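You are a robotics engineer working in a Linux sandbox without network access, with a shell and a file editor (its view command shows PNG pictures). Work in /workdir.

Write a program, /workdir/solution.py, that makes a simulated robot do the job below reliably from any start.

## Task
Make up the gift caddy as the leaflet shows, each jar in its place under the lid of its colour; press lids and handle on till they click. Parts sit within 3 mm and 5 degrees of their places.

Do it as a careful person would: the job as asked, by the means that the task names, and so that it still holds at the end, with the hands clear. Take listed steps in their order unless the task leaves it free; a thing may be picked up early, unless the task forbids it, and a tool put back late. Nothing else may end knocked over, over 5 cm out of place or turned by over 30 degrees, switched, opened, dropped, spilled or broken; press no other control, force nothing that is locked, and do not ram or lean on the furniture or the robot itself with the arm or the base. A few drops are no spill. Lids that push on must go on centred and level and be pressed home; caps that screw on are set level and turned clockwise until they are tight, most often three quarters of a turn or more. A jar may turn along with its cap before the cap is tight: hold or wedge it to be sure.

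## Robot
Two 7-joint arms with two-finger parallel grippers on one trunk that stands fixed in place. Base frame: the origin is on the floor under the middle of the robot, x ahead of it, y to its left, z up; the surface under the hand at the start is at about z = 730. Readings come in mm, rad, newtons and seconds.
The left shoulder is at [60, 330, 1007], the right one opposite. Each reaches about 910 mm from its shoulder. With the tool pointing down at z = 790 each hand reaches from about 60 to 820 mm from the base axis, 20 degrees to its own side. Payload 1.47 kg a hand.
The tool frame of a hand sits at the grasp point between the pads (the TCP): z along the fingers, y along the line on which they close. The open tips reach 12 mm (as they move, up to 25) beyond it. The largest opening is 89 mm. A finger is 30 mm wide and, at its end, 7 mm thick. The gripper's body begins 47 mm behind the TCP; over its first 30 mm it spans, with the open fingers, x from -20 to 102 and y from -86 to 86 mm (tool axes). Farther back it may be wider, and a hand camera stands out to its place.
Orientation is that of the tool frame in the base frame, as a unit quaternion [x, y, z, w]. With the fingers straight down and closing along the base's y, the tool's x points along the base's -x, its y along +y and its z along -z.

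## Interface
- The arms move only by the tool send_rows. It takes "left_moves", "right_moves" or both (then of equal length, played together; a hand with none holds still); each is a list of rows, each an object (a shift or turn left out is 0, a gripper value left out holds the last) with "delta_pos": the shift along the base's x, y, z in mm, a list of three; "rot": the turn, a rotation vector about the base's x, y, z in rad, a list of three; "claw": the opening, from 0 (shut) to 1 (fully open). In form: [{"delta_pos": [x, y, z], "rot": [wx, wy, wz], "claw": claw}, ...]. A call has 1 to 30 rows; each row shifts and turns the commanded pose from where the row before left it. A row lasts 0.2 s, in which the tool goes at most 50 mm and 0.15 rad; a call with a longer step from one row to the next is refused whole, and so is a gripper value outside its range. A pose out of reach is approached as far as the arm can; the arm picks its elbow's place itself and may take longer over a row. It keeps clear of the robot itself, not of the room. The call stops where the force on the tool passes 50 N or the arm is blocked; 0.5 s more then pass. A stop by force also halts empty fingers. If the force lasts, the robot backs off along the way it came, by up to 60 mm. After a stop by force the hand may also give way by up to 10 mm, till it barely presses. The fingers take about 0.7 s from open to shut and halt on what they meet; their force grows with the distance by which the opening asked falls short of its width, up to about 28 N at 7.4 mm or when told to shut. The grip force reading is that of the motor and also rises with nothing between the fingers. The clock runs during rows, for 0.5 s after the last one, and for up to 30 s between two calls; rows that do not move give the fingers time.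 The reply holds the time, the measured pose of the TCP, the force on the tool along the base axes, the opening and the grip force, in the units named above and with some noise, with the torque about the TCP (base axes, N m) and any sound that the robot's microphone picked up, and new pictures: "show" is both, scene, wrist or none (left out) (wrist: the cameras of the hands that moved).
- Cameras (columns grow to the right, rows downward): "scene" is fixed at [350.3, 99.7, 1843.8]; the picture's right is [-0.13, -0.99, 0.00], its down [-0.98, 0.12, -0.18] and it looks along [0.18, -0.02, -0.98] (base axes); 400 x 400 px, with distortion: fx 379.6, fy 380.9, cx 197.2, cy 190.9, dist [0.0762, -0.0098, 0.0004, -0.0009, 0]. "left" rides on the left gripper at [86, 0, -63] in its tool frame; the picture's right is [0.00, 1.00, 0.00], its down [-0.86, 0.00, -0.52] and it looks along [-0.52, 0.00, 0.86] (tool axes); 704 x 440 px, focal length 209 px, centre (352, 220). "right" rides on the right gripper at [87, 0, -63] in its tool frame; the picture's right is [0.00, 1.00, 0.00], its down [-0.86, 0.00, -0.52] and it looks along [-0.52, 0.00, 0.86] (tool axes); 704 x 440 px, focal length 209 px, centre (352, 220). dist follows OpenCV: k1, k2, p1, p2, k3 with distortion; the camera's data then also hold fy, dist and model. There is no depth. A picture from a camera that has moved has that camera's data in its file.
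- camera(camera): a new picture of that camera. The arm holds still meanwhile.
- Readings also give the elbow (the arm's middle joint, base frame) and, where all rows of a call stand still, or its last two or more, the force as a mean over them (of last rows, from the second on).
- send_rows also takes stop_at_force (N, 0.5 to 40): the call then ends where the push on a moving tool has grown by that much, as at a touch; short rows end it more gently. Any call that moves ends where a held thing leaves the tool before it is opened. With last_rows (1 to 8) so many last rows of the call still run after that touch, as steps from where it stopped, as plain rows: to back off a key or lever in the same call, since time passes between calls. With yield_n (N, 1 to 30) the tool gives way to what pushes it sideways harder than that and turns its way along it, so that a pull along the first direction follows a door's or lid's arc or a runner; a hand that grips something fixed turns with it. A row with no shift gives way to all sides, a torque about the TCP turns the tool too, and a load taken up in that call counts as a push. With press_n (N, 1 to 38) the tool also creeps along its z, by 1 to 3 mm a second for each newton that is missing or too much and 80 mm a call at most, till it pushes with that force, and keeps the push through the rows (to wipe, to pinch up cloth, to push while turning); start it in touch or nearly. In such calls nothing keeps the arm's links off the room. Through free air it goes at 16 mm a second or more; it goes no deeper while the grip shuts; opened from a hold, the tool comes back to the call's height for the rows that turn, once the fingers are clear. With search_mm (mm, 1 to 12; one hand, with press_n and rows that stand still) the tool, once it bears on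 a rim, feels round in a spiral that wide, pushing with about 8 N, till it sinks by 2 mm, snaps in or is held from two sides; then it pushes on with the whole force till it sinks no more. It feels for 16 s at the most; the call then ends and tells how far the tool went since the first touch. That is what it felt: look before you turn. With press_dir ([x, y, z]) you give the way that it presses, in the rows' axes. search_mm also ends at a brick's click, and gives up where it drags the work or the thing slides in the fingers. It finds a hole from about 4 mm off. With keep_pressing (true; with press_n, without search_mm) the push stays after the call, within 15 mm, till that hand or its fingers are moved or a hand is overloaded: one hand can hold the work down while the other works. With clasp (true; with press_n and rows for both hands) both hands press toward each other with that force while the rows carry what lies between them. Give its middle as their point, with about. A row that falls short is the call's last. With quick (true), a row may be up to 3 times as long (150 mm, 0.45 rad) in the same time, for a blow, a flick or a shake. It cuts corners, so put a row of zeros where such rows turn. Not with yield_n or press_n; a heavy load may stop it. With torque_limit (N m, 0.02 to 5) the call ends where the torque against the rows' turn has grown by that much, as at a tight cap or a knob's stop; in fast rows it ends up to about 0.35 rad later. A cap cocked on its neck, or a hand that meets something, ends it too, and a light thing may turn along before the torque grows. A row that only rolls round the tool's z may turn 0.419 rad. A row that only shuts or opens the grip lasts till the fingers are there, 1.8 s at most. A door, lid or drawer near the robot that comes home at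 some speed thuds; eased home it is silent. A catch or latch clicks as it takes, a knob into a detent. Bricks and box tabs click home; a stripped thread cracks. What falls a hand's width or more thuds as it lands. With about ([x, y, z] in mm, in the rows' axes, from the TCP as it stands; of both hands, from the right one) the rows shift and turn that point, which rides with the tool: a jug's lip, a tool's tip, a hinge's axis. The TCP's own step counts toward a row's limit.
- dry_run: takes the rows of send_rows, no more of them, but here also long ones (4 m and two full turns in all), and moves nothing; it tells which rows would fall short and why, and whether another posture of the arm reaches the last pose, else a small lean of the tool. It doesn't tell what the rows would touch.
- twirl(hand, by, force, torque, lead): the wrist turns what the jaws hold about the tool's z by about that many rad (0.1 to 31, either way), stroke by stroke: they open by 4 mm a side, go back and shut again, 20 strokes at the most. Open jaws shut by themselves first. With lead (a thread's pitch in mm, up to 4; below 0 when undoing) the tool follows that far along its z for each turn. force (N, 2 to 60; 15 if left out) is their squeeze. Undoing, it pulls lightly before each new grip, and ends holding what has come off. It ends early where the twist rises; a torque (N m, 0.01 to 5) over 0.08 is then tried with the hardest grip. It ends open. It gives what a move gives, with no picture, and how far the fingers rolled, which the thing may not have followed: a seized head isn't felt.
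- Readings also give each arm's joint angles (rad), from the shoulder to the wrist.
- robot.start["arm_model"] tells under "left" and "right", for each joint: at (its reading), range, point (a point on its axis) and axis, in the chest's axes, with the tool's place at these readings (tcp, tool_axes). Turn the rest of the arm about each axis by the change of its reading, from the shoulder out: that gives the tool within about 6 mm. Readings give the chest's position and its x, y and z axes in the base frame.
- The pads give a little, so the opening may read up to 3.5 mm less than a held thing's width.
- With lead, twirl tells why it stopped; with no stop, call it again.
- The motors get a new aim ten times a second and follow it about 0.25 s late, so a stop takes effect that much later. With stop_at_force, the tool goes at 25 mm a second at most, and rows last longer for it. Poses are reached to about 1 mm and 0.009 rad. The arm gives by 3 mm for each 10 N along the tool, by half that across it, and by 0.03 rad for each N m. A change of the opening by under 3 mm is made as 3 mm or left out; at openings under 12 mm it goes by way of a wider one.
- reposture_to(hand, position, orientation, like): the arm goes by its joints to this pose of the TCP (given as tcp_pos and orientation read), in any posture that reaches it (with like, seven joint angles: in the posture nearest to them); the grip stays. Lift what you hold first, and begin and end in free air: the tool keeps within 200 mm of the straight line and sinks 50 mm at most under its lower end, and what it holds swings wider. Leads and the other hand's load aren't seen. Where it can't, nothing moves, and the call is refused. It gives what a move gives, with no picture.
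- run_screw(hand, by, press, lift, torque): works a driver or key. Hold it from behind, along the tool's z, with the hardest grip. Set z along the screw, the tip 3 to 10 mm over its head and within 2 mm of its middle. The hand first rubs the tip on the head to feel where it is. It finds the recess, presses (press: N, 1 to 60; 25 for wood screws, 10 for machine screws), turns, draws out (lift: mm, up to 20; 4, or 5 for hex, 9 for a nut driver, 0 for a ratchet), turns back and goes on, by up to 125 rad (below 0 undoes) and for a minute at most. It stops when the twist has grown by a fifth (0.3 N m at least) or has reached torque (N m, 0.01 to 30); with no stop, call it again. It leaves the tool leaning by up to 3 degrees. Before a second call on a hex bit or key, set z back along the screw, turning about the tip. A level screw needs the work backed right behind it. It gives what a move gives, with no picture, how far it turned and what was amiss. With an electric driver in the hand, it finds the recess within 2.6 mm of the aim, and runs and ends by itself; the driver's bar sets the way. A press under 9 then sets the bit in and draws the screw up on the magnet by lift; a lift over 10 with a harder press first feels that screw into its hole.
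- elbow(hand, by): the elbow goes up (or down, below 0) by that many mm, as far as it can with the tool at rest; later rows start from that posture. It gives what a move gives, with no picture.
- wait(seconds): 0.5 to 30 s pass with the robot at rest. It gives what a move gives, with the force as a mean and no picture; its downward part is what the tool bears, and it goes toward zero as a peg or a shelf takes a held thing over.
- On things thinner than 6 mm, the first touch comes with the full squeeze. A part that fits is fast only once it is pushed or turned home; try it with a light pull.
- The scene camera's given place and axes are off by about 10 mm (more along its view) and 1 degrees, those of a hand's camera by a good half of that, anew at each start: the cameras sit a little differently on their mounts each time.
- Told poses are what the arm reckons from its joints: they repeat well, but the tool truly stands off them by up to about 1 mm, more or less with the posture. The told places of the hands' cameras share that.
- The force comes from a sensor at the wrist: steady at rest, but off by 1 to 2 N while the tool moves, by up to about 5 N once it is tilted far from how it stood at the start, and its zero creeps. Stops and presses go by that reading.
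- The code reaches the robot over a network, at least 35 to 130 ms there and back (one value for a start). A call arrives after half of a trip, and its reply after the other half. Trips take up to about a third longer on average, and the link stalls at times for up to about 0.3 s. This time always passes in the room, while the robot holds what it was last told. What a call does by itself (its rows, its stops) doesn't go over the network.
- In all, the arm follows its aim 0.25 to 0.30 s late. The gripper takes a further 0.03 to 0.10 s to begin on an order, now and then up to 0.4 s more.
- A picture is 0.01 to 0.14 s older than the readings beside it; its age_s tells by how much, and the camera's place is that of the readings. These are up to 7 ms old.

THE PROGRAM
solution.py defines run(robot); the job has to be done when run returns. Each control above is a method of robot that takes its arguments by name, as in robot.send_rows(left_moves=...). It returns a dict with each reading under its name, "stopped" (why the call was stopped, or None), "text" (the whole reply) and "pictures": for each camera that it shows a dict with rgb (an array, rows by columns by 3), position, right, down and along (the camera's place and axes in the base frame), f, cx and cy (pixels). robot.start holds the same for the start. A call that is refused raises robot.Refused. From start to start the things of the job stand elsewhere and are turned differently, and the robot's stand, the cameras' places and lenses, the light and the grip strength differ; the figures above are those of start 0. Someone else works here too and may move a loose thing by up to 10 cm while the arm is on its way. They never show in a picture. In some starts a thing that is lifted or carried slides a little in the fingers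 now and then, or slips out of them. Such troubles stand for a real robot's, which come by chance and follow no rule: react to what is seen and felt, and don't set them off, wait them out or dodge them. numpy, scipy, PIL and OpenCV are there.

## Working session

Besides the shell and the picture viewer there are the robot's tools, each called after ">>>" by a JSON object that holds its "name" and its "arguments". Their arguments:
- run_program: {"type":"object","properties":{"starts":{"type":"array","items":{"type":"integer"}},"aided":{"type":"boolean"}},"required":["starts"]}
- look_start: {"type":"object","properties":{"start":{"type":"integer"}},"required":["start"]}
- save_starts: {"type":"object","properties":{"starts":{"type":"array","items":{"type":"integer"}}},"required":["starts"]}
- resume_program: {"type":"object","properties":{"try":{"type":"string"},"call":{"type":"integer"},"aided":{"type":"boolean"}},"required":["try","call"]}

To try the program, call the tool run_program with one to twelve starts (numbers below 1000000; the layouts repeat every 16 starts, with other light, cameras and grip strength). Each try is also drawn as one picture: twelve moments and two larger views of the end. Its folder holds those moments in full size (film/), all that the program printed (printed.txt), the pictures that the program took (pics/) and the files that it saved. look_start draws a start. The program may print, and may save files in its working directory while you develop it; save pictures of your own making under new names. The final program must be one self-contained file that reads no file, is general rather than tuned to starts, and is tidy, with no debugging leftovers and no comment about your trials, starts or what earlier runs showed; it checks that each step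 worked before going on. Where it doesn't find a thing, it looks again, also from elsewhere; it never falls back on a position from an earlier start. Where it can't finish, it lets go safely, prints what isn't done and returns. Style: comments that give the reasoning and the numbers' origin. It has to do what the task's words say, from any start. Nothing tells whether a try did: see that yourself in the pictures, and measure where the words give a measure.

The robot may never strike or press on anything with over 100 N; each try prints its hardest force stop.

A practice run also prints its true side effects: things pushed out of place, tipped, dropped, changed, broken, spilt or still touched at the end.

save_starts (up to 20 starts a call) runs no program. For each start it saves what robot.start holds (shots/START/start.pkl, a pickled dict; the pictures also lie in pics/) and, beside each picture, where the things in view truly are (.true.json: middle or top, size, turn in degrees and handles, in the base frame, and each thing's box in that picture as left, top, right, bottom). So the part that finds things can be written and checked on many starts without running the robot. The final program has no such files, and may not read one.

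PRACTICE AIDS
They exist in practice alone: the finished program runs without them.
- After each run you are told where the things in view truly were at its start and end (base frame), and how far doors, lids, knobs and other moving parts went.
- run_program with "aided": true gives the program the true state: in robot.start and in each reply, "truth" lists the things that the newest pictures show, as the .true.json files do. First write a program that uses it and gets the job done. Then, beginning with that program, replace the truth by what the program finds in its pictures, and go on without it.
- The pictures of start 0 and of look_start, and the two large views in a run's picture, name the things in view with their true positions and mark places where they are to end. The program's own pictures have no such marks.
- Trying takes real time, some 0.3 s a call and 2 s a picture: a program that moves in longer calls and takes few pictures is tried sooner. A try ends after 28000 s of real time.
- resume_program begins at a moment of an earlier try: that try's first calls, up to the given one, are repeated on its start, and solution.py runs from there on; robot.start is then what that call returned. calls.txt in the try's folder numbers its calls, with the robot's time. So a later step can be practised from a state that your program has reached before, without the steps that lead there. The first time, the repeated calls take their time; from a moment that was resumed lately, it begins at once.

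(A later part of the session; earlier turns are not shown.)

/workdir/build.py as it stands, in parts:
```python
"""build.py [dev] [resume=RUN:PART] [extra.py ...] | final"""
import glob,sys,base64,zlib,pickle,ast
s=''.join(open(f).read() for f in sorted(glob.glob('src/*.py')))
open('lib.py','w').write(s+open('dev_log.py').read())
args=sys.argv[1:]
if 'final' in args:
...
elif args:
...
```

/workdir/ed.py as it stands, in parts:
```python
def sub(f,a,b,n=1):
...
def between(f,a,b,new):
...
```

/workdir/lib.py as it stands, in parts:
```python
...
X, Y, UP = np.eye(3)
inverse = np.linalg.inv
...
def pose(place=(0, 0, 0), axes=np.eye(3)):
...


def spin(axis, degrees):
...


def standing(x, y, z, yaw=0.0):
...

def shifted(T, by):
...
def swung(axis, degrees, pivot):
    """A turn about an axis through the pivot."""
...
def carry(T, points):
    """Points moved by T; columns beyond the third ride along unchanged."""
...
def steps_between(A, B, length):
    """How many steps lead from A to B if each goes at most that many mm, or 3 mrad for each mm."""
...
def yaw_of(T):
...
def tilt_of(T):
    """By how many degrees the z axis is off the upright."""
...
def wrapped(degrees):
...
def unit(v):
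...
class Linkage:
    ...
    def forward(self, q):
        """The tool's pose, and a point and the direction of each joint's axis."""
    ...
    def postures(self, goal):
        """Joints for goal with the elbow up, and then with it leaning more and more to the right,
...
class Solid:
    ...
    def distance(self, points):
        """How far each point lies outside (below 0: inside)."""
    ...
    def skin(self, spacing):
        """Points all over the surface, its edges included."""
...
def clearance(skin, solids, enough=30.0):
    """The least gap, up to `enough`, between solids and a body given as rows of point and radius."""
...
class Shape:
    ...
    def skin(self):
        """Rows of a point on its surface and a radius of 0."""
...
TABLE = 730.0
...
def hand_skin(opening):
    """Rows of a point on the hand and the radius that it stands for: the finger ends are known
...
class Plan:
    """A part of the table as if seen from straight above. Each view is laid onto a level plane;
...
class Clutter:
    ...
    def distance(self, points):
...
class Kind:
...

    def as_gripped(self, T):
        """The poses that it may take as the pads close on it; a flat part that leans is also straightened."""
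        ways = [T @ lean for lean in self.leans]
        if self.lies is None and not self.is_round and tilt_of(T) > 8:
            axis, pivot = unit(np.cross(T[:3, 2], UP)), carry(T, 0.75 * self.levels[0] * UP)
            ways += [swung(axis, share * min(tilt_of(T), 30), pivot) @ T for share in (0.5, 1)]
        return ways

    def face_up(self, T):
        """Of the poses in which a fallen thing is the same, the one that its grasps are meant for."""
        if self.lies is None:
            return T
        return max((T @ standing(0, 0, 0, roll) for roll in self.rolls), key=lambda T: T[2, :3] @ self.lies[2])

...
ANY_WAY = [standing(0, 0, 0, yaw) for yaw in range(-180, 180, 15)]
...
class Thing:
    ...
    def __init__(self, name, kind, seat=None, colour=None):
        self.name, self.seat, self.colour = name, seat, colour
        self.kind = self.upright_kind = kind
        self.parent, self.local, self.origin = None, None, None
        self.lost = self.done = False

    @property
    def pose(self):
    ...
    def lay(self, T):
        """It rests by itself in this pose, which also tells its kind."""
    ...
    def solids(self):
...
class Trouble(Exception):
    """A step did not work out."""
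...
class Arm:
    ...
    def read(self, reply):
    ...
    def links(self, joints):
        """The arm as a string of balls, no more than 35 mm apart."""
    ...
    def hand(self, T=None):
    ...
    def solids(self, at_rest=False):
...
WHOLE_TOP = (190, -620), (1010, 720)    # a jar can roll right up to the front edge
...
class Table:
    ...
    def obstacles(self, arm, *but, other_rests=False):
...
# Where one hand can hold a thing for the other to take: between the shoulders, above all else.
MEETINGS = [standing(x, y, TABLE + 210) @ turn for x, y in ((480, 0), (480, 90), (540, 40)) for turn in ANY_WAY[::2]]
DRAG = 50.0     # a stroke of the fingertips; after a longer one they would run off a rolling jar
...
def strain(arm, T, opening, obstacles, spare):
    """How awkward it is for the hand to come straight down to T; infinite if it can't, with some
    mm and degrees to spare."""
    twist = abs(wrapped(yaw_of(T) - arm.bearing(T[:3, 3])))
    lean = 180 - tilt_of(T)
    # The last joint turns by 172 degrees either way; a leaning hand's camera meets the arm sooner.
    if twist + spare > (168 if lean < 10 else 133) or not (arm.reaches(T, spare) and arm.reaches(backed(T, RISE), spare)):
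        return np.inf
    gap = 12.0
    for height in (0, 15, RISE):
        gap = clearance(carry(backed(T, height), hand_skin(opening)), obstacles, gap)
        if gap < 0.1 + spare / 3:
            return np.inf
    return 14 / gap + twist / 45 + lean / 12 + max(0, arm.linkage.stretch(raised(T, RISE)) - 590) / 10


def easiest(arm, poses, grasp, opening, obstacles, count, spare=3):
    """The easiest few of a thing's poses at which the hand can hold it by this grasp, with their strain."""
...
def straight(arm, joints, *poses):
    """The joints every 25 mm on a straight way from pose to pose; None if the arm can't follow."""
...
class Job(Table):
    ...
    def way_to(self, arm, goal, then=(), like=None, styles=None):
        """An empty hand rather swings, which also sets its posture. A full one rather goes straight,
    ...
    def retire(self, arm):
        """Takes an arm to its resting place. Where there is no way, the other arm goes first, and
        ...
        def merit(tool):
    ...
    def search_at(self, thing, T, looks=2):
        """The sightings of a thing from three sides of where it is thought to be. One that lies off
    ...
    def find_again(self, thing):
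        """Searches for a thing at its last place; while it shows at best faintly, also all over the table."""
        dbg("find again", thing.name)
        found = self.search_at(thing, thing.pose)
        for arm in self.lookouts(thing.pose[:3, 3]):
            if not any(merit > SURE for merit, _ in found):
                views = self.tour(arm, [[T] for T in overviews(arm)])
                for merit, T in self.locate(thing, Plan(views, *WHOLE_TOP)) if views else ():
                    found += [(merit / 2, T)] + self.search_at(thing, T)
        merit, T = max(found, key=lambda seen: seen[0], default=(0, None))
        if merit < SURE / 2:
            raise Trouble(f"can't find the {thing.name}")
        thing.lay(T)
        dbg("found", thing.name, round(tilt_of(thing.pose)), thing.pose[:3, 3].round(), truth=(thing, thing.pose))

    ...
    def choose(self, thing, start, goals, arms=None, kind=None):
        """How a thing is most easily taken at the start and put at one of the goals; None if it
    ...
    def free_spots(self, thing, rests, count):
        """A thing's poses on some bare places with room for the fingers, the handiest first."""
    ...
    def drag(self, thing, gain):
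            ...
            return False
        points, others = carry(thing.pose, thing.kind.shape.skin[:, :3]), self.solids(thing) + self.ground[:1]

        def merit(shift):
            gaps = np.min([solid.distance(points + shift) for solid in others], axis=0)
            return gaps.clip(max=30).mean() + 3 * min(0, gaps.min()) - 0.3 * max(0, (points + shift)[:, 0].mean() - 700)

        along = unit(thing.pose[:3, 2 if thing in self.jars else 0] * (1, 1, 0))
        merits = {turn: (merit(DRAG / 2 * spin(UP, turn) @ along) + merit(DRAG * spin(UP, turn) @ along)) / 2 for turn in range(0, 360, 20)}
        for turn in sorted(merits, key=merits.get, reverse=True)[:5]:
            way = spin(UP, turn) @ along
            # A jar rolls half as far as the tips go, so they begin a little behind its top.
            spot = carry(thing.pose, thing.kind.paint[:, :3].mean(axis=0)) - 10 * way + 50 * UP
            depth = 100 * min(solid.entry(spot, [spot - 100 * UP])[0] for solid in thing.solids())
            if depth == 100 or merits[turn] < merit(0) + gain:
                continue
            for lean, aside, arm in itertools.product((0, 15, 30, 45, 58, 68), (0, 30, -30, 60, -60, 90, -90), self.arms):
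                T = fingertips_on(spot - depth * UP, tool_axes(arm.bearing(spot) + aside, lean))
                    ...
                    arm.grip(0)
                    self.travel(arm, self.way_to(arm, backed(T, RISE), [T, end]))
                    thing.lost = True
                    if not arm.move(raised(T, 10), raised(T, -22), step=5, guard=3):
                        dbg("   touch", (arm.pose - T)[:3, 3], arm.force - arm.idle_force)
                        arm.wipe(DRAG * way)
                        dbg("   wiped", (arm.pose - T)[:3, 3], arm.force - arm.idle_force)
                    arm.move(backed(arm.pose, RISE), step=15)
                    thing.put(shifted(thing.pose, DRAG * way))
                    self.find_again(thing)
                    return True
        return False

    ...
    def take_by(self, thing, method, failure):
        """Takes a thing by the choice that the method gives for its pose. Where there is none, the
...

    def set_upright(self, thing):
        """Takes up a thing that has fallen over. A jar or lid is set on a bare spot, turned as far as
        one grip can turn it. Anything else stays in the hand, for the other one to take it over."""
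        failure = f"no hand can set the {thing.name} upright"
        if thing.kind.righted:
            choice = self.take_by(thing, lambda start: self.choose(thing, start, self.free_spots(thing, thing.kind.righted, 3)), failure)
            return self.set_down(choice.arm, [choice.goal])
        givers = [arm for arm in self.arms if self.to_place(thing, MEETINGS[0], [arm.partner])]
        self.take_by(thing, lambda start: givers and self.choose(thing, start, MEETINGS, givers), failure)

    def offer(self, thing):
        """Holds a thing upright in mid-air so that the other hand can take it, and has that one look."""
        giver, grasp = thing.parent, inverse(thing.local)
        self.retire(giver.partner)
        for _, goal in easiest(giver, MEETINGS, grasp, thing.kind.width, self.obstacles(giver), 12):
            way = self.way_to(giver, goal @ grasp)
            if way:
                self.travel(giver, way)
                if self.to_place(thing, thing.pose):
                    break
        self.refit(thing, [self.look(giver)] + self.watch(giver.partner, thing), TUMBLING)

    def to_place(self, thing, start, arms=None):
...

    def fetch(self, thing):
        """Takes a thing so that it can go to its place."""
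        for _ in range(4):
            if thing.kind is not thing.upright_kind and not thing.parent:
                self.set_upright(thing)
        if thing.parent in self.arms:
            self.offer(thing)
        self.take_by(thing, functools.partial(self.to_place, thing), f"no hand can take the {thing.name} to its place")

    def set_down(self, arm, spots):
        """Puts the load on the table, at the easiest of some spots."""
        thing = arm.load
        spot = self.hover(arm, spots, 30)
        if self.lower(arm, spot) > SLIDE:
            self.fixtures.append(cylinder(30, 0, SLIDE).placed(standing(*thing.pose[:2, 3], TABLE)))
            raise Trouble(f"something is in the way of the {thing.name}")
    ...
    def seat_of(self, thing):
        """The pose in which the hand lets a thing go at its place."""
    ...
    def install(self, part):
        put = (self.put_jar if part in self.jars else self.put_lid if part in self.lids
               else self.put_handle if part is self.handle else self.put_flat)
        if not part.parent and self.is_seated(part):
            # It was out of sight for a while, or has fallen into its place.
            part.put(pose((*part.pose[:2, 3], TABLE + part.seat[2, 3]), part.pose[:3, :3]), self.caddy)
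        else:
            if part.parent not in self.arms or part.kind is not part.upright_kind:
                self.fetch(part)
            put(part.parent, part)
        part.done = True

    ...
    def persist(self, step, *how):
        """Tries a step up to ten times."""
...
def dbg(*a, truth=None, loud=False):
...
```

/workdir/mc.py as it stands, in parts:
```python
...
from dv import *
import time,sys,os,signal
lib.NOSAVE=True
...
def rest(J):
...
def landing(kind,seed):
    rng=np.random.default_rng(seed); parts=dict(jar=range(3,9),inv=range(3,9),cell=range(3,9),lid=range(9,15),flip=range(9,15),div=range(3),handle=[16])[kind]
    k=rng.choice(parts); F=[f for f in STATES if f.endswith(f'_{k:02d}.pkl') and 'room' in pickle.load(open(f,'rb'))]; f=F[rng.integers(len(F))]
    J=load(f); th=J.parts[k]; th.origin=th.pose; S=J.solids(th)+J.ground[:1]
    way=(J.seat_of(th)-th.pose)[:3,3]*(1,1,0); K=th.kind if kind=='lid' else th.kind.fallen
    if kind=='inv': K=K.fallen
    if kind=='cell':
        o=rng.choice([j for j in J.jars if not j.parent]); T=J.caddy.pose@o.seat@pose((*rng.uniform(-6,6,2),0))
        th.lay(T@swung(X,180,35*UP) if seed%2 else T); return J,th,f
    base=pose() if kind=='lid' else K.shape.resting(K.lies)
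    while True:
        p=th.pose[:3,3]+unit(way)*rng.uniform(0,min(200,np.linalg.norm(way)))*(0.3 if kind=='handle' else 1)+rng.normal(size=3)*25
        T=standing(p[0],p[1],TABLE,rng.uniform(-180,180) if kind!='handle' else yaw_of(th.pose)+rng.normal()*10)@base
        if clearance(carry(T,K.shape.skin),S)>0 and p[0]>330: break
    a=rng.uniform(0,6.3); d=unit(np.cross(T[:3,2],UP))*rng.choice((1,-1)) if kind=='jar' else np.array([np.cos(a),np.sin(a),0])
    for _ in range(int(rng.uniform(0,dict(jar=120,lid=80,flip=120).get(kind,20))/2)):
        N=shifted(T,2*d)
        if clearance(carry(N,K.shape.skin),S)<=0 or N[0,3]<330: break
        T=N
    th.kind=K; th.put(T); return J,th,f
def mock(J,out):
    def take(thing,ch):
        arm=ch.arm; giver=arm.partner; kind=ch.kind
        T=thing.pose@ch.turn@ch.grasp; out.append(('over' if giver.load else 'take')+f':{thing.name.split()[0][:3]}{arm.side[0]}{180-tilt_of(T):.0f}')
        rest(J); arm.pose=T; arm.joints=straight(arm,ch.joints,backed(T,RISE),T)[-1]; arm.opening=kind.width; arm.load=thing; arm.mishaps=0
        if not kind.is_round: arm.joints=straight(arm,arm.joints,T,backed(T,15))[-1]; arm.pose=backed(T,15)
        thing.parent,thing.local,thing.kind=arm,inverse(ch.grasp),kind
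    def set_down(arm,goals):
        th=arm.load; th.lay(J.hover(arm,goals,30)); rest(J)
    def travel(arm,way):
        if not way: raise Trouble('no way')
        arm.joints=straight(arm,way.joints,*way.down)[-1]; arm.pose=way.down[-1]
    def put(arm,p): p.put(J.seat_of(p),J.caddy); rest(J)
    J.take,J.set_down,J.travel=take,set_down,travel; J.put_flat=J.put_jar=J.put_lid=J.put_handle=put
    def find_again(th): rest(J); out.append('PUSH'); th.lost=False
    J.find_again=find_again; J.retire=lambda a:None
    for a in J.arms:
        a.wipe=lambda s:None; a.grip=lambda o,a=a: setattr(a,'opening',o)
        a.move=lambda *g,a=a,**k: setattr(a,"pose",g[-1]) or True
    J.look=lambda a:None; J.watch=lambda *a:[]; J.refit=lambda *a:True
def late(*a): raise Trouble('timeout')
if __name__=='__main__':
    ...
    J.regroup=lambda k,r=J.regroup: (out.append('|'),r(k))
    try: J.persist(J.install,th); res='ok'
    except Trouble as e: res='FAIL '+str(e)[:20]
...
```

View /workdir/v/a.png

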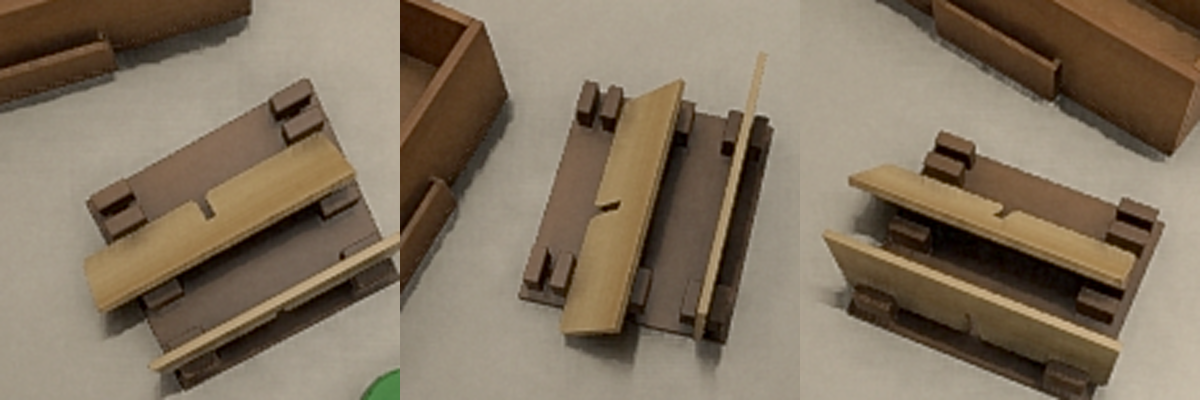

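```bash
cd /workdir && cat t_find.py; cat mkcases.py | head -40; cat ed.py; cat src/10_geometry.py src/35_kit.py src/40_hand.py
```

```text
"""t_find.py PATTERN [-v] [-d] [-0|-1] [kind]: the finder on saved searches"""
from dv import *
import sys,time
def load(f):
    c=pickle.load(open(f,'rb')); r=R(); r.start=c['st']['start']; J=Job(r); lib._restore(J,c['st']); th=([J.caddy]+J.parts)[c['k']]; th.origin=th.pose
    V=[View(dict(p,rgb=cv2.imdecode(p['rgb'],1)),cam,[Solid(*b) for b in bl],w) for p,cam,bl,w in c['views']]
    return J,V,th,c
def middle(th,T): k=th.name.split()[-1]; return carry(T,(-4*(k=='caddy'),0,dict(caddy=23,divider=20,jar=35,lid=7,card=34,handle=72)[k]))
if __name__=='__main__':
  A=sys.argv[1:]; lib.dbg=lambda *a,**k: print('     ',*a) if '-v' in A else None
  F=sorted(sum((glob.glob(f'tmp/cases/*{p}*') for p in A if p[0].isdigit() or p[0]=='_'),[])); ims=[]; kinds=[a for a in A if a.isalpha()]; good=0
  for f in F[('-1' in A)::1+('-0' in A or '-1' in A)]:
    J,V,th,c=load(f)
    if kinds and th.name.split()[-1] not in kinds: continue
    t=time.time(); plan=Plan(V,c['looked'][:2]-250,c['looked'][:2]+250); [j.__setattr__('done',bool(j.parent)) for j in J.jars]; m=0
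    for m,T in J.locate(th,plan): th.lay(T)
    mid=middle(th,th.pose)
    tr=min(c['truth'],key=lambda t:np.linalg.norm(mid-t['centre'])); e=np.linalg.norm(mid-tr['centre']); dt=tilt_of(th.pose)-tr.get('tilt',tilt_of(th.pose))
    bad=not m or e>5 or abs(dt)>8; good+=not bad
    if bad or '-a' in A or m<0.5: print(f[10:-4].replace('start',''),th.name,tuple(map(int,tr['centre'])),tr.get('tilt'),f'm {float(m):.2f} e {e:.0f} tilt {tilt_of(th.pose):.0f} {time.time()-t:.0f}s','BAD'*int(bad),int(np.linalg.norm((mid-c['looked'])[:2])),flush=True)
    if '-d' in A: ims+=[draw(v,[(th.kind.shape,th.pose)],size=300,pad=40) for v in (V*3)[:3]]
  print('good',good)
  if ims: grid(ims,6 if len(ims)>3 else 3)
from finds import *
import sys,os
for run,part,n,e,name in searches(*sys.argv[1:]):
    f=f'tmp/cases/{run}_{e:03d}.pkl'
    if os.path.exists(f): continue
    try:
        if globals().get('key')!=(run,part): J0,L=job_at(run,part); key=(run,part)
        J,own=J0,[J0.caddy]+J0.parts; th=next(t for t in own if t.name==name); V=views_of(J,L,n,e); tr=truth_of(L,e,th)
    except Exception as x: print('skip',run,n,repr(x)[:60]); continue
    if not tr or not V: print('no truth',run,n,name); continue
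    st=lib._state(J); st['start']=dict(J.robot.start,pictures={h: dict(position=[0,0,0],right=X,down=Y,along=UP) for h in('left','right')})
    for i,t in enumerate(own):
        u=truth_of(L,e,t) if t in J.jars+J.lids and t is not th and not t.parent else None
        if u and not u[0].get('tilt') and np.linalg.norm(t.pose[:2,3]-u[0]['centre'][:2])>12 and (t in J.lids or abs(u[0]['centre'][2]-765)<3): st['things'][i]=(None,standing(*u[0]['centre'][:2],TABLE))
    looked=np.mean([v.eye+v.camera[:3,2]*(TABLE+20-v.eye[2])/v.camera[2,2] for v in V[:3]],axis=0)
    plain=lambda S:[(s.T,s.half,s.is_round) for s in S]
    pickle.dump(dict(st=st,k=own.index(th),truth=tr,looked=looked,views=[(dict(rgb=cv2.imencode('.png',v.rgb)[1],f=v.focal,cx=v.centre[0]+.5,cy=v.centre[1]+.5),v.camera,plain(v.blind),v.white) for v in V]),open(f,'wb'))
def sub(f,a,b,n=1):
    import glob
    f=glob.glob(f'src/{f.replace("src/","")}*')[0]; s=open(f).read()
    assert s.count(a)>=1,('missing',f,a[:60]); assert n!=1 or s.count(a)==1,('many',f,a[:60])
    open(f,'w').write(s.replace(a,b))
def between(f,a,b,new):
    import glob
    f=glob.glob(f'src/{f.replace("src/","")}*')[0]; s=open(f).read(); i=s.index(a); j=s.index(b,i) if b else len(s)
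    open(f,'w').write(s[:i]+new+s[j:])
import contextlib
import dataclasses
import functools
import itertools

import cv2
import numpy as np
from scipy import fft
from scipy.optimize import least_squares, linear_sum_assignment
from scipy.spatial.transform import Rotation

X, Y, UP = np.eye(3)
inverse = np.linalg.inv


# ---------------------------------------------------------------- poses (4 x 4, mm and degrees)

def pose(place=(0, 0, 0), axes=np.eye(3)):
    T = np.eye(4)
    T[:3, :3], T[:3, 3] = axes, place
    return T


def spin(axis, degrees):
    return Rotation.from_rotvec(np.radians(degrees) * np.asarray(axis, float)).as_matrix()


def standing(x, y, z, yaw=0.0):
    return pose((x, y, z), spin(UP, yaw))


def shifted(T, by):
    return pose(T[:3, 3] + by, T[:3, :3])


def raised(T, by):
    return shifted(T, by * UP)


def backed(T, by):
    """A tool's pose drawn back between its pads: straight up if they stand upright, and the more
    along the fingers the flatter they lie."""
    up = UP - T[2, 1] * T[:3, 1]
    return shifted(T, by * unit(up - (1 - np.linalg.norm(up)) * T[:3, 2]))


def swung(axis, degrees, pivot):
    """A turn about an axis through the pivot."""
    R = spin(axis, degrees)
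    return pose(pivot - R @ pivot, R)


def carry(T, points):
    """Points moved by T; columns beyond the third ride along unchanged."""
    points = np.array(points, float)
    points[..., :3] = points[..., :3] @ T[:3, :3].T + T[:3, 3]
    return points


def turn_between(A, B):
    """The rotation vector (base axes, rad) that takes A's axes to B's."""
    return Rotation.from_matrix(B[:3, :3] @ A[:3, :3].T).as_rotvec()


def between(A, B, share):
    turn = Rotation.from_rotvec(share * turn_between(A, B)).as_matrix()
    return pose(A[:3, 3] + share * (B[:3, 3] - A[:3, 3]), turn @ A[:3, :3])


def steps_between(A, B, length):
    """How many steps lead from A to B if each goes at most that many mm, or 3 mrad for each mm."""
    return int(max(np.linalg.norm(B[:3, 3] - A[:3, 3]), np.linalg.norm(turn_between(A, B)) / 0.003) / length) + 1


def yaw_of(T):
    return np.degrees(np.arctan2(T[1, 0], T[0, 0]))


def tilt_of(T):
    """By how many degrees the z axis is off the upright."""
    return np.degrees(np.arccos(np.clip(T[2, 2], -1, 1)))


def wrapped(degrees):
    return (degrees + 180) % 360 - 180


def unit(v):
    return v / (np.linalg.norm(v, axis=-1, keepdims=True) + 1e-12)


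def tool_axes(yaw, tilt, roll=0):
    """Fingers down with the camera toward yaw; tilt leans the tips that way, roll sideways."""
    return spin(UP, yaw) @ spin(Y, -tilt) @ spin(X, 180 + roll)


# ---------------------------------------------------------------- the kit
# Each thing's frame has its origin in the middle of its underside, z up. Flat parts and the handle
# run along their x. The caddy's x points away from its card pocket. Sizes are measured on the parts.

TABLE = 730.0
STAND_FLOOR = 4.0       # dividers, card and handle wait in stands, this far above the table


def plate(length, thick, height, notches=(), from_top=True, printed=()):
    """A flat part on edge; each notch is 5 mm wide and reaches half way through its height."""
    a, b = length / 2, thick / 2
    ends = [-a] + [x + side * 2.5 for x in notches for side in (-1, 1)] + [a]
    cut, whole = (height, 0) if from_top else (0, height)
    edges = [line((x, -b, z), (x, b, z), spacing=1) for x in (-a, a) for z in (0, height)]
    for y in (-b, b):
        edges += [line((-a, y, cut), (-a, y, whole), (a, y, whole), (a, y, cut))]
        edges += [line((x0, y, cut), (x1, y, cut)) for x0, x1 in zip(ends[::2], ends[1::2])]
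        edges += [line((x, y, cut), (x, y, height / 2)) for x in ends[1:-1]]
    return Shape([box((-a, a), (-b, b), (0, height))], edges + list(printed))


def block(x, y, z):
    """A box with all its edges."""
    posts = [line((i, j, z[0]), (i, j, z[1])) for i in x for j in y]
    return Shape([box(x, y, z)], posts + [rectangle(x, y, level) for level in z])


LONG_DIVIDER = plate(210, 4, 40, (-36, 36))
SHORT_DIVIDER = plate(138, 4, 40, (0,), from_top=False)
RACK = Shape([box((-65, 65), (-55, 55), (-STAND_FLOOR, 0))]
             + [box((s * 40, s * 62), (-52, 52), (0, 14)) for s in (1, -1)], [rectangle((-65, 65), (-55, 55), -2)])
RACK_SLOTS = (LONG_DIVIDER, pose((0, 40, 0))), (SHORT_DIVIDER, pose()), (SHORT_DIVIDER, pose((0, -40, 0)))
CARD = plate(70, 3, 68)                         # printed on its -y face
CARD_STAND = block((-30, 30), (-12, 12), (-STAND_FLOOR, 14.5))

FLOOR, RIM = 6.0, 46.0                          # heights of the caddy's floor and of its walls
SOCKET_Y, SOCKET_TOP = 123.0, 40.0
POCKET_FLOOR, POCKET_TOP = 4.0, 20.0
CADDY = Shape(
    [box((-76, 76), (-112, 112), (0, FLOOR))]
    + [box((s * 70, s * 76), (-112, 112), (0, RIM)) for s in (1, -1)]
    + [box((-76, 76), (s * 106, s * 112), (0, RIM)) for s in (1, -1)]
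    + [box((-11, 11), (s * 112, s * 134), (0, SOCKET_TOP)) for s in (1, -1)]
    + [box((-84, -81), (-40, 40), (0, POCKET_TOP))],
    [rectangle((-76, 76), (-112, 112), RIM), rectangle((-70, 70), (-106, 106), RIM),
     rectangle((-76, 76), (-112, 112), 0, spacing=6)]
    + [line((x, y, 0), (x, y, RIM)) for x in (-76, 76) for y in (-112, 112)]
    + [line((-11, s * 112, SOCKET_TOP), (-11, s * 134, SOCKET_TOP), (11, s * 134, SOCKET_TOP),
            (11, s * 112, SOCKET_TOP)) for s in (1, -1)]
    + [circle(5.8, SOCKET_TOP, y=s * SOCKET_Y) for s in (1, -1)])

JAR_RADIUS, JAR_HEIGHT = 27.2, 70.0
BAND = (31.0, 56.5)                             # the coloured label round the clear jar
LYING_JAR = Shape([cylinder(JAR_RADIUS, 0, 58), cylinder(24.3, 58, JAR_HEIGHT)],
                  [circle(JAR_RADIUS, z) for z in BAND] + [rod(JAR_RADIUS, (0, 0, BAND[0]), (0, 0, BAND[1]))],
                  [cylinder(JAR_RADIUS, BAND[0], BAND[1] - 0.5)])
# Its clear rim and foot show only from above.
JAR, UPTURNED_JAR = (Shape(LYING_JAR.solids, [LYING_JAR.edges, circle(radius, z, spacing=2)], LYING_JAR.opaque)
                     for radius, z in ((24.3, JAR_HEIGHT), (27, 0)))
CRACKERS = cylinder(16, 57, 58).coat(4, [2])    # where its filling is seen from above, either way up

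# A lid is 58 by 14 mm; its edges are rounded, so its outline lies a little inside that.
LID_HEIGHT = 14.0
LID = Shape([cylinder(28.2, 0, 13)], [circle(28.8, 12.8, spacing=2), circle(28.3, 0)])

BAR = 135.5                                     # height of the handle's grip


def bow(bend=34.5, wire=4.8):
    """The handle's two bent rods, each from a foot up and over to the grip."""
    arc = [(SOCKET_Y - bend + bend * np.cos(a), 0, BAR - bend + bend * np.sin(a)) for a in np.linspace(0, np.pi / 2, 5)]
    half = np.array([(SOCKET_Y, 0, 0), *arc, (43, 0, BAR)])
    sides = half, half * (-1, 1, 1)
    solids = [tube(wire, a, b) for side in sides for a, b in zip(side, side[1:])]
    edges = [rod(wire, *side) for side in sides] + [circle(wire, 0, x=side[0, 0], spacing=1.5) for side in sides]
    return Shape(solids, edges)


HANDLE = bow() + block((-43, 43), (-7.7, 7.7), (BAR - 7.7, BAR + 7.7))
HANDLE_STAND = Shape(
    [box((-140, 140), (-15, 15), (-STAND_FLOOR, 0))] + [tube(12, (x, 0, 0), (x, 0, 35.5)) for x in (-123, 123)],
    [rectangle((-140, 140), (-15, 15), -2)] + [circle(11.8, 35.5, x=x) for x in (-123, 123)])

# The leaflet's board stands in its frame's x-z plane and leans back with it.
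LEAFLET = Shape([box((-213, 213), (-3, 8), (0, 480))], [line((-210, 0, 300), (-210, 0, 4), (210, 0, 4), (210, 0, 300))])


# ---------------------------------------------------------------- the hand (tool frame)

WIDE_OPEN = 88.8
PAD_WIDTH = 30.0


def tip_length(opening):
    """How far the tips reach beyond the TCP: they swing on 55 mm links, from 12 mm to 25 mm."""
    return np.sqrt(55 ** 2 - (opening / 2 - 8.9) ** 2) - 29.8


def fingers(opening):
    """Each finger as boxes: its 7 mm end, its shank, and the links that flare out behind it."""
    tip, inner = tip_length(opening), opening / 2
    steps = ((0, 12, 7), (12, 42, 14), (42, 60, 30), (60, 85, 45))   # from, to behind the tip; thickness
    return [box((-15, 15), (side * inner, side * (inner + thick)), (tip - back, tip - front))
            for side in (1, -1) for front, back, thick in steps]


HAND_BODY = [
    box((-26, 32), (-55, 55), (-90, -44)),       # housing, front part
    box((-38, 40), (-48, 48), (-190, -90)),      # housing, back part and flange
    box((-58, -33), (-19, 19), (-121, -81)),     # cable box
]
HAND_CAMERA = box((40, 114), (-46, 46), (-102, -60))
CAMERA_AT = np.array([86.0, 0, -64])


@functools.cache
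def hand_skin(opening):
    """Rows of a point on the hand and the radius that it stands for: the finger ends are known
    closely, the rest only to some 4 mm."""
    parts = fingers(opening)
    fine, coarse = parts[:2] + parts[4:6], parts[2:4] + parts[6:] + HAND_BODY + [HAND_CAMERA]
    return np.vstack([np.c_[points, np.full(len(points), radius)]
                      for solids, spacing, radius in ((fine, 8, 0), (coarse, 16, 4))
                      for points in (solid.skin(spacing) for solid in solids)])


def pinch(x, level, yaw, tilt, width):
    """The tool's pose, in a thing's frame, for taking it from above at x. The fingers' lowest
    corner is at the given level, and the more they lean, the nearer that corner they touch."""
    axes, slant = tool_axes(yaw, tilt), np.sin(np.radians(tilt))
    aside = np.clip(18 * slant, -7, 7)
    return pose((x, 0, level + PAD_WIDTH / 2 * abs(slant) - aside * slant) - axes @ (-aside, 0, tip_length(width)), axes)


def fingertips_on(point, axes):
    """The tool's pose in which the shut fingers touch a point from above; if they lean, with a corner."""
    return pose(point - axes @ (np.clip(-100 * axes[2, 0], -13, 13), 0, tip_length(0)), axes)


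# The outline of the open fingers' ends as the hand's own camera sees it. Their edges are rounded,
# so it lies a little inside the boxes above.
FINGER_OUTLINE = Shape([], [edge for s in (1, -1) for edge in (
    line((-11, s * 45.8, 12.2), (11, s * 45.8, 12.2), spacing=1),
    line((-15, s * 44.85, 7), (-15, s * 44.85, -20), spacing=1),
    line((15, s * 47.5, 10.2), (15, s * 50, 10.2), spacing=0.3),
    line((15, s * 52.1, 8), (15, s * 52.1, 2), spacing=0.5))])
```

```bash
cd /workdir && cp -r src old/src_028 && cat > tmp/e7.py <<'E'
from ed import *
between('65','    def as_gripped','    def face_up','''    def as_gripped(self, T):
        """The poses that it may take as the pads close on it. A flat part that leans is straightened,
        and slides up between them by as much as its foot would sink."""
        ways = [T @ lean for lean in self.leans]
        if self.lies is None and not self.is_round and tilt_of(T) > 8:
            axis, pivot = unit(np.cross(T[:3, 2], UP)), carry(T, 0.75 * self.levels[0] * UP)
            straightened = [swung(axis, share * min(tilt_of(T), 36), pivot) @ T for share in (0.5, 1)]
            ways += [way @ pose((T - way)[2, 3] / way[2, 2] * UP) for way in straightened]
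        return ways

''')
sub('80','''        return np.inf
    gap = 12.0''','''        return np.inf
    # A hand on its side comes from where its shoulder is, or it would cross the other arm.
    if abs(T[2, 1]) > 0.7 and T[:3, 2] @ unit(T[:3, 3] - arm.linkage.shoulder) < 0.7:
        return np.inf
    gap = 12.0''')
between('90','    def set_upright','    def offer','''    def set_upright(self, thing):
        """Takes up a thing that has fallen over. A jar or lid is set on a bare spot, turned as far as
        one grip can turn it. Anything else stays in the hand: pinched by its top if that still
        leans on something, or else as it lies, for the other hand to take it over."""
        failure = f"no hand can set the {thing.name} upright"
        if thing.kind.righted:
            choice = self.take_by(thing, lambda start: self.choose(thing, start, self.free_spots(thing, thing.kind.righted, 3)), failure)
            return self.set_down(choice.arm, [choice.goal])
        givers = [arm for arm in self.arms if self.to_place(thing, MEETINGS[0], [arm.partner])]
        self.take_by(thing, lambda start: tilt_of(start) < 66 and self.to_place(thing, start)
                     or givers and self.choose(thing, start, MEETINGS, givers), failure)

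''')
between('90','    def fetch','    def set_down','''    def fetch(self, thing):
        """Takes a thing so that it can go to its place."""
        for _ in range(6):
            held, upright = thing.parent in self.arms, thing.kind is thing.upright_kind
            if held and upright:
                return
            if held:
                self.offer(thing)
            if held or upright:
                self.take_by(thing, functools.partial(self.to_place, thing), f"no hand can take the {thing.name} to its place")
            else:
                self.set_upright(thing)
        raise Trouble(f"the {thing.name} doesn't stay upright")

''')
sub('90','''            if part.parent not in self.arms or part.kind is not part.upright_kind:
                self.fetch(part)
''','''            self.fetch(part)
''')
sub('90','''        merits = {turn: (merit(DRAG / 2 * spin(UP, turn) @ along) + merit(DRAG * spin(UP, turn) @ along)) / 2 for turn in range(0, 360, 20)}
''','''        merits = {turn: np.mean([merit(far * spin(UP, turn) @ along) for far in np.linspace(DRAG / 5, DRAG, 5)])
                  for turn in range(0, 360, 20) if all(abs(wrapped(turn - other)) > 30 for other in thing.futile)}
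''')
sub('90','''                    thing.put(shifted(thing.pose, DRAG * way))
                    self.find_again(thing)
''','''                    was = thing.pose
                    thing.put(shifted(was, DRAG * way))
                    self.find_again(thing)
                    thing.futile = thing.futile + [turn] if steps_between(was, thing.pose, 12) == 1 else []
''')
sub('65','''        self.lost = self.done = False
''','''        self.lost = self.done = False
        self.futile = []        # the directions in which it has been dragged in vain
''')
sub('90','''        """Searches for a thing at its last place; while it shows at best faintly, also all over the table."""
        dbg("find again", thing.name)
        found = self.search_at(thing, thing.pose)
''','''        """Searches for a thing at its last place; while it shows at best faintly, also from all over
        the table. Only what can roll gets farther than two hands' widths."""
        dbg("find again", thing.name)
        found = self.search_at(thing, thing.pose)
        where = WHOLE_TOP if thing.upright_kind.is_round else (thing.pose[:2, 3] - 250, thing.pose[:2, 3] + 250)
''')
sub('90','Plan(views, *WHOLE_TOP))','Plan(views, *where))')
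E
PYTHONPATH=. python tmp/e7.py && python build.py && python - <<'E'
s=open('mc.py').read()
i=s.index('def mock'); j=s.index('def late')
s=s[:i]+'''def mock(J,out):
    st={}; take0=J.take
    def take(thing,ch):
        T=thing.pose@ch.turn@ch.grasp; st['w']=ch.kind.width
        out.append(('over' if ch.arm.partner.load else 'take')+f':{thing.name.split()[0][:3]}{ch.arm.side[0]}{180-tilt_of(T):.0f}'); take0(thing,ch); st['w']=0
    def check(a,qs):
        S=a.partner.solids(); g=min(min(clearance(a.links(q),S),clearance(carry(a.linkage.forward(q)[0],hand_skin(round(a.opening))),S)) for q in qs)
        if g<-5: out.append(f'ARMS{g:.0f}')
    def move(a,*g,**k):
        w=straight(a,a.joints,a.pose,*g); a.stopped=None
        if w is None: out.append('UNREACH'); a.pose=g[-1]; return True
        check(a,w); a.joints,a.pose=w[-1],g[-1]; return True
    def swing(a,g,q): check(a,np.linspace(a.joints,q,12)); a.pose,a.joints,a.stopped=g,q,None; return True
    def find_again(th): out.append('PUSH'); th.lost=False
    J.find_again=find_again; J.take=take
    for a in J.arms:
        a.wipe=lambda s:None; a.grip=lambda o,a=a: setattr(a,'opening',o or st.get('w',0)); a.press=lambda *x:True
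        a.move=functools.partial(move,a); a.swing=functools.partial(swing,a); a.stopped=None
    J.look=lambda a:None; J.refit=lambda *a:True; J.fitted=lambda th,*a,**k:(th.pose,1)
'''+s[j:]
s=s.replace("div=range(3),","div=range(3),lean=range(3),")
s=s.replace("    base=pose() if","""    if kind=='lean':
        sg=rng.choice((1,-1)); t=rng.uniform(48,58); T=th.pose@pose((rng.normal()*8,sg*26,2))@swung(X,sg*t,(0,0,0))
        th.lay(T); return J,th,f
    base=pose() if""").replace("import time,sys","import functools,time,sys").replace("J.persist(J.install,th); res='ok'","J.persist(J.install,th); [J.retire(a) for a in J.arms]; res='ok'")
open('mc.py','w').write(s)
E
export OMP_NUM_THREADS=1; (timeout 560 python mc.py div 0 12 > tmp/o1.txt 2>&1 & timeout 560 python mc.py lean 0 10 > tmp/o2.txt 2>&1; wait); cat tmp/o1.txt tmp/o2.txt | cut -c1-200
```

```text
div 0 [580 -24] FAIL no hand can take the | take:secl0 4s
div 1 [571 240] ok | take:secl0 take:redl0 take:firl0 over:firr46 13s
div 2 [461 150] ok | take:pinl0 PUSH take:secr0 over:secl12 23s
div 3 [628  74] ok | PUSH PUSH take:secl0 over:secr24 8s
div 4 [613 -65] FAIL no hand can take the | take:secl0 6s
div 5 [466  93] ok | PUSH take:secr0 over:secl12 5s
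div 6 [630 119] ok | PUSH PUSH take:firl0 over:firr36 11s
div 7 [536 167] ok | PUSH take:secl0 over:secr36 4s
div 8 [463 113] ok | take:secr0 over:secl0 3s
div 9 [567 175] FAIL no hand can take the | take:secl12 take:pinl0 PUSH take:firl0 22s
div 10 [639  74] FAIL no hand can set the  | 4s
div 11 [638  80] FAIL no hand can set the  | take:blul0 6s
lean 0 [499  79] ok | take:secl27 2s
lean 1 [539 140] ok | take:firl13 2s
lean 2 [519 150] ok | take:secl20 2s
lean 3 [520  86] ok | take:secl31 2s
lean 4 [501  75] ok | take:secl25 2s
lean 5 [520  77] ok | take:secl21 2s
lean 6 [539  81] ok | take:firl28 2s
lean 7 [501  87] ok | take:secl31 2s
lean 8 [520  83] ok | take:secl28 2s
lean 9 [540  75] ok | take:firl18 2s
```

```bash
cd /workdir && cat > tmp/h2.py <<'E'
import sys; sys.path.insert(0,'.')
from mc import *
np.set_printoptions(precision=2,suppress=True,linewidth=200)
for seed in map(int,sys.argv[2:]):
    J,th,f=landing(sys.argv[1],seed); out=[]; mock(J,out)
    J.set_upright(th); g=th.parent; t=g.partner; grasp=inverse(th.local); print(seed,out,th.name,'grasp',grasp[:3,3],'z',grasp[:3,2],'x',grasp[:3,0])
    J.retire(t)
    for cost,goal in easiest(g,MEETINGS,grasp,th.kind.width,J.obstacles(g),40):
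        way=J.way_to(g,goal@grasp)
        if not way: print('  ',goal[:2,3],round(yaw_of(goal)),'no way'); continue
        keep=g.pose,g.joints
        J.travel(g,way); K=th.upright_kind; before=J.obstacles(t,th); after=J.obstacles(t,th,other_rests=True)
        res=[]
        for gr in K.grasps:
            a=[strain(t,th.pose@turn@gr,28,before,3)<1e9 for turn in K.turns]; b=easiest(t,[th.pose@turn for turn in K.turns],gr,28,before,3); p=easiest(t,[J.seat_of(th)@turn for turn in K.turns],gr,20,after,3)
            if p: res.append(f'{sum(a)}{len(b)}')
        print('  ',goal[:2,3],round(yaw_of(goal)),round(cost,1),g.pose[:3,2],*res,bool(J.to_place(th,th.pose)))
        g.pose,g.joints=keep
E
python tmp/h2.py div 0 4 9 2>&1 | cut -c1-200
```

```text
0 ['take:secl0'] second short divider grasp [-20.    17.27  20.  ] z [ 0. -1. -0.] x [-1.  0. -0.]
   [480.   0.] 90 9.8 [ 1. -0. -0.] 00 00 00 00 00 00 00 False
   [540.  40.] 90 9.9 [ 1. -0. -0.] 00 00 00 00 00 00 00 False
   [480.  90.] 90 9.9 [ 1. -0. -0.] 00 00 00 00 00 00 00 False
   [480.   0.] 60 10.4 [ 0.87 -0.5  -0.  ] 00 00 00 00 00 00 00 False
   [540.  40.] 60 no way
4 ['take:secl0'] second short divider grasp [-52.    18.57  20.  ] z [ 0. -1. -0.] x [ 1. -0.  0.]
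   [540.  40.] 30 10.1 [ 0.5  -0.87 -0.  ] 00 00 00 00 00 00 00 00 00 False
   [540.  40.] 60 10.8 [ 0.87 -0.5  -0.  ] 00 00 00 00 00 00 00 00 00 False
   [480.   0.] 60 11.0 [ 0.87 -0.5  -0.  ] 00 00 00 00 00 00 00 00 00 False
9 ['take:secl12', 'take:pinl0', 'PUSH', 'take:firl0'] first short divider grasp [-52.    18.57  20.  ] z [ 0. -1. -0.] x [ 1. -0.  0.]
   [540.  40.] 30 10.1 [ 0.5  -0.87 -0.  ] 00 00 00 00 00 00 False
   [540.  40.] 60 no way
   [480.   0.] 60 no way
```

```bash
cd /workdir && cat > tmp/h3.py <<'E'
import sys; sys.path.insert(0,'.')
from mc import *
# for a giver side: which meetings work
side=int(sys.argv[1]); from collections import defaultdict
tab=defaultdict(list)
for kind,seed in (('div',0),('div',1),('div',3),('handle',0)):
    J,th,f=landing(kind,seed); out=[]; mock(J,out); g=J.arms[side]; t=g.partner; K=th.kind
    G=[gr for gr in K.grasps if gr[0,3]*g.sign>0 and abs(gr[1,2])>.99]
    print(th.name,J.caddy.pose[:2,3].round(),[ (round(x[0,3]),round(x[0,0])) for x in G[:4]],bool(J.to_place(th,MEETINGS[0],[t])))
    for gr in G[:4]:
        for x,y,z in itertools.product((500,560,620),(-40,40,120),(170,230)):
            n=m=0
            for turn in ANY_WAY[::2]:
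                goal=standing(x,y,TABLE+z)@turn; rest(J); th.parent,th.local,g.load,g.opening=g,inverse(gr),th,K.width
                if not easiest(g,[goal],gr,K.width,J.obstacles(g),1): continue
                q=next(g.linkage.postures(goal@gr)); g.pose,g.joints=goal@gr,q; n+=1
                U=th.upright_kind; before=J.obstacles(t,th); after=J.obstacles(t,th,other_rests=True)
                m+=any(easiest(t,[th.pose@u for u in U.turns],k,U.gaps[0],before,1) and easiest(t,[J.seat_of(th)@u for u in U.turns],k,U.gaps[1],after,1) for k in U.grasps)
            tab[x,y,z].append(f'{n}{m}')
for k,v in tab.items(): print(k,*v)
E
export OMP_NUM_THREADS=1; (timeout 560 python tmp/h3.py 0 > tmp/o1.txt 2>&1 & timeout 560 python tmp/h3.py 1 > tmp/o2.txt 2>&1; wait); cat tmp/o1.txt tmp/o2.txt | cut -c1-200
```

```text
second short divider [735. 101.] [(20, 1), (20, -1), (52, 1), (52, -1)] True
first short divider [713. 123.] [(20, 1), (20, -1), (52, 1), (52, -1)] True
second short divider [737.  70.] [(20, 1), (20, -1), (52, 1), (52, -1)] True
handle [740. 161.] [(25, 1), (25, -1)] True
(500, -40, 170) 22 22 22 22 22 22 22 22 22 22 22 22 11 22
(500, -40, 230) 22 22 22 22 22 22 22 22 22 22 22 22 11 22
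(500, 40, 170) 11 11 11 00 11 11 11 00 11 11 11 00 22 22
(500, 40, 230) 11 11 11 00 11 11 11 00 11 11 11 00 11 11
(500, 120, 170) 11 00 11 00 11 00 11 00 11 00 11 00 11 00
(500, 120, 230) 11 00 11 00 11 00 11 00 11 00 11 00 11 00
(560, -40, 170) 22 22 22 22 22 22 22 22 22 22 22 22 22 22
(560, -40, 230) 22 22 22 22 22 22 22 22 22 22 22 22 22 22
(560, 40, 170) 22 22 22 11 22 22 22 11 22 22 22 11 22 11
(560, 40, 230) 22 11 22 11 22 11 22 11 22 11 22 11 22 11
(560, 120, 170) 22 11 22 00 22 11 22 00 22 11 22 00 33 11
(560, 120, 230) 22 11 22 00 22 11 22 00 22 00 22 00 22 11
(620, -40, 170) 22 22 22 22 22 22 22 22 22 22 22 22 22 22
(620, -40, 230) 22 22 22 22 22 22 22 22 22 22 22 22 22 22
(620, 40, 170) 11 11 22 11 11 11 22 11 22 11 22 11 22 11
(620, 40, 230) 22 11 22 11 22 11 22 11 22 11 22 11 22 11
(620, 120, 170) 33 11 33 11 33 11 33 11 33 11 33 11 33 11
(620, 120, 230) 33 11 33 11 33 11 33 11 33 11 33 11 33 11
second short divider [735. 101.] [(-52, 1), (-52, -1), (-20, 1), (-20, -1)] True
first short divider [713. 123.] [(-52, 1), (-52, -1), (-20, 1), (-20, -1)] True
second short divider [737.  70.] [(-52, 1), (-52, -1), (-20, 1), (-20, -1)] True
handle [740. 161.] [(-25, 1), (-25, -1)] False
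(500, -40, 170) 00 11 11 11 00 00 11 11 00 11 11 11 20 20
(500, -40, 230) 00 11 11 11 00 11 11 11 00 11 11 11 10 10
(500, 40, 170) 11 11 22 11 11 11 22 11 22 11 22 11 20 10
(500, 40, 230) 22 11 22 11 22 11 22 11 11 11 22 11 20 10
(500, 120, 170) 33 11 22 11 33 11 22 11 33 11 22 11 30 10
(500, 120, 230) 33 11 22 11 33 11 22 11 33 11 22 11 20 10
(560, -40, 170) 22 22 22 22 22 11 22 11 22 22 22 22 20 20
(560, -40, 230) 22 22 22 22 22 22 22 22 22 22 22 22 20 20
(560, 40, 170) 22 22 22 11 22 22 22 11 22 22 22 11 20 10
(560, 40, 230) 22 22 22 11 22 22 22 11 22 22 22 11 20 10
(560, 120, 170) 33 11 33 11 33 11 33 11 33 11 33 11 30 10
(560, 120, 230) 22 11 33 11 22 11 33 11 22 11 33 11 30 10
(620, -40, 170) 22 11 22 22 22 00 22 11 22 11 22 22 20 20
(620, -40, 230) 22 22 22 22 22 22 22 22 22 22 22 22 20 20
(620, 40, 170) 22 22 22 22 22 22 22 22 22 22 22 22 20 20
(620, 40, 230) 22 22 22 22 22 22 22 22 22 22 22 22 20 10
(620, 120, 170) 22 11 33 11 22 11 33 11 22 11 33 11 20 10
(620, 120, 230) 22 11 22 11 22 11 22 11 22 11 22 11 20 10
```

```bash
cd /workdir && cat > tmp/e7.py <<'E'
from ed import *
sub('80','for x, y in ((480, 0), (480, 90), (540, 40)) for turn','for x, y in ((560, -40), (560, 40), (620, 0)) for turn')
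sub('90','''        self.take_by(thing, lambda start: tilt_of(start) < 66 and self.to_place(thing, start)
                     or givers and self.choose(thing, start, MEETINGS, givers), failure)
''','''
        def choices(start):
            if tilt_of(start) < 66:
                yield self.to_place(thing, start)
            for arm in givers:
                # The longer end has to point to the other hand.
                grasps = [grasp for grasp in thing.kind.grasps if grasp[0, 3] * arm.sign > 0]
                yield self.choose(thing, start, MEETINGS, [arm], dataclasses.replace(thing.kind, grasps=grasps))

        self.take_by(thing, lambda start: next(filter(None, choices(start)), None), failure)
''')
E
PYTHONPATH=. python tmp/e7.py && python build.py; export OMP_NUM_THREADS=1; (timeout 570 python mc.py div 0 30 > tmp/o1.txt 2>&1 & timeout 570 python mc.py handle 0 12 > tmp/o2.txt 2>&1; wait); cat tmp/o1.txt tmp/o2.txt | cut -c1-200
```

```text
div 0 [580 -24] ok | take:secr0 over:secl12 3s
div 1 [571 240] ok | take:secl0 take:redl0 take:firl0 over:firr46 13s
div 2 [461 150] ok | take:pinl0 PUSH take:secl0 over:secr36 22s
div 3 [628  74] ok | PUSH PUSH take:secl0 | over:secr12 10s
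div 4 [613 -65] ok | take:secr0 over:secl12 3s
div 5 [466  93] ok | PUSH take:secl0 over:secr24 4s
div 6 [630 119] ok | PUSH PUSH take:firl0 over:firr36 37s
div 7 [536 167] ok | PUSH take:secl0 over:secr36 4s
div 8 [463 113] ok | take:secr0 over:secl0 3s
div 9 [567 175] ok | take:secl12 take:pinl0 PUSH take:firr0 over:firl0 21s
div 10 [639  74] FAIL no hand can set the  | 4s
div 11 [638  80] FAIL no hand can set the  | take:blul0 7s
div 12 [552  44] ok | take:secl0 PUSH take:firl0 over:firr46 15s
div 13 [563 -15] ok | PUSH take:secl0 over:secr24 6s
handle 0 [ 678 -261] FAIL no hand can set the  | PUSH PUSH PUSH PUSH PUSH PUSH PUSH PUSH PUSH PUSH PUSH PUSH PUSH PUSH PUSH PUSH 6s
handle 1 [ 683 -390] ok | take:hanr15 over:hanl15 3s
handle 2 [ 692 -252] FAIL no hand can set the  | PUSH PUSH 1s
handle 3 [ 690 -321] ok | take:hanr0 over:hanl45 3s
handle 4 [ 640 -316] FAIL no hand can set the  | PUSH PUSH PUSH PUSH PUSH PUSH PUSH PUSH PUSH PUSH PUSH PUSH PUSH PUSH PUSH PUSH 6s
handle 5 [ 628 -302] ok | PUSH take:hanr0 over:hanl15 3s
handle 6 [ 605 -361] ok | take:hanr0 over:hanl15 3s
handle 7 [ 695 -335] FAIL no hand can set the  | 1s
handle 8 [ 705 -327] ok | take:hanr0 over:hanl15 3s
handle 9 [ 630 -307] FAIL no hand can set the  | PUSH PUSH PUSH PUSH PUSH PUSH PUSH PUSH PUSH PUSH PUSH PUSH PUSH PUSH PUSH PUSH 6s
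handle 10 [ 638 -322] FAIL no hand can set the  | PUSH PUSH PUSH PUSH PUSH PUSH PUSH PUSH PUSH PUSH PUSH PUSH PUSH PUSH PUSH PUSH 6s
handle 11 [ 696 -308] FAIL no hand can set the  | 1s
```

```bash
cd /workdir && cat > tmp/h4.py <<'E'
import sys; sys.path.insert(0,'.')
from mc import *
np.set_printoptions(precision=1,suppress=True,linewidth=200)
for seed in map(int,sys.argv[2:]):
    J,th,f=landing(sys.argv[1],seed); thing=th
    print(seed,th.name,th.pose[:3,3],th.pose[:3,0],th.pose[:3,2],'caddy',J.caddy.pose[:2,3],round(yaw_of(J.caddy.pose)),J.fixtures[0].T[:2,3])
    points, others = carry(thing.pose, thing.kind.shape.skin[:, :3]), J.solids(thing) + J.ground[:1]
    def merit(shift):
        gaps = np.min([solid.distance(points + shift) for solid in others], axis=0)
        return gaps.clip(max=30).mean() + 3 * min(0, gaps.min()) - 0.3 * max(0, (points + shift)[:, 0].mean() - 700)
    along = unit(thing.pose[:3, 0] * (1, 1, 0))
    print(round(merit(0),1),{turn: round(float(np.mean([merit(far * spin(UP, turn) @ along) for far in np.linspace(DRAG / 5, DRAG, 5)])-merit(0)),1) for turn in range(0,360,20)})
E
python tmp/h4.py div 10 11 14; timeout 100 python mc.py div 14 15 -v | cut -c1-150 | head -30
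```

```text
10 second short divider [658.6  70.4 732. ] [-0.2 -1.   0. ] [-1.   0.2  0. ] caddy [738.8  69.8] -11 [549.4  80.4]
12.9 {0: -1.0, 20: -11.4, 40: -15.3, 60: -18.0, 80: -16.0, 100: -16.2, 120: -17.4, 140: -14.6, 160: -10.5, 180: 2.1, 200: 2.6, 220: 1.8, 240: -1.4, 260: -3.9, 280: -4.4, 300: -2.8, 320: -0.2, 340: 0.4}
11 long divider [618.6  84.  732. ] [0.2 1.  0. ] [ 1.  -0.2  0. ] caddy [737.6  74. ] -11 [550.   80.8]
14.2 {0: 0.6, 20: 1.6, 40: 1.6, 60: -0.1, 80: -1.0, 100: -1.1, 120: -0.3, 140: 1.1, 160: 1.4, 180: 1.2, 200: -8.0, 220: -12.8, 240: -15.6, 260: -16.5, 280: -17.0, 300: -17.2, 320: -14.8, 340: -9.3}
14 long divider [558.8 -60.7 732. ] [-1.   0.2  0. ] [0.2 1.  0. ] caddy [721.   79.7] 0 [550.5  80. ]
25.8 {0: -9.0, 20: -11.1, 40: -14.6, 60: -16.5, 80: -16.6, 100: -16.1, 120: -15.0, 140: -13.2, 160: -9.5, 180: -0.9, 200: -6.4, 220: -11.4, 240: -14.4, 260: -15.6, 280: -14.3, 300: -12.0, 320: -7.1, 340: -7.8}
Still running in the background as job /tmp/bash_jobs.1000/1473f2705d49 (pid 13468).
```

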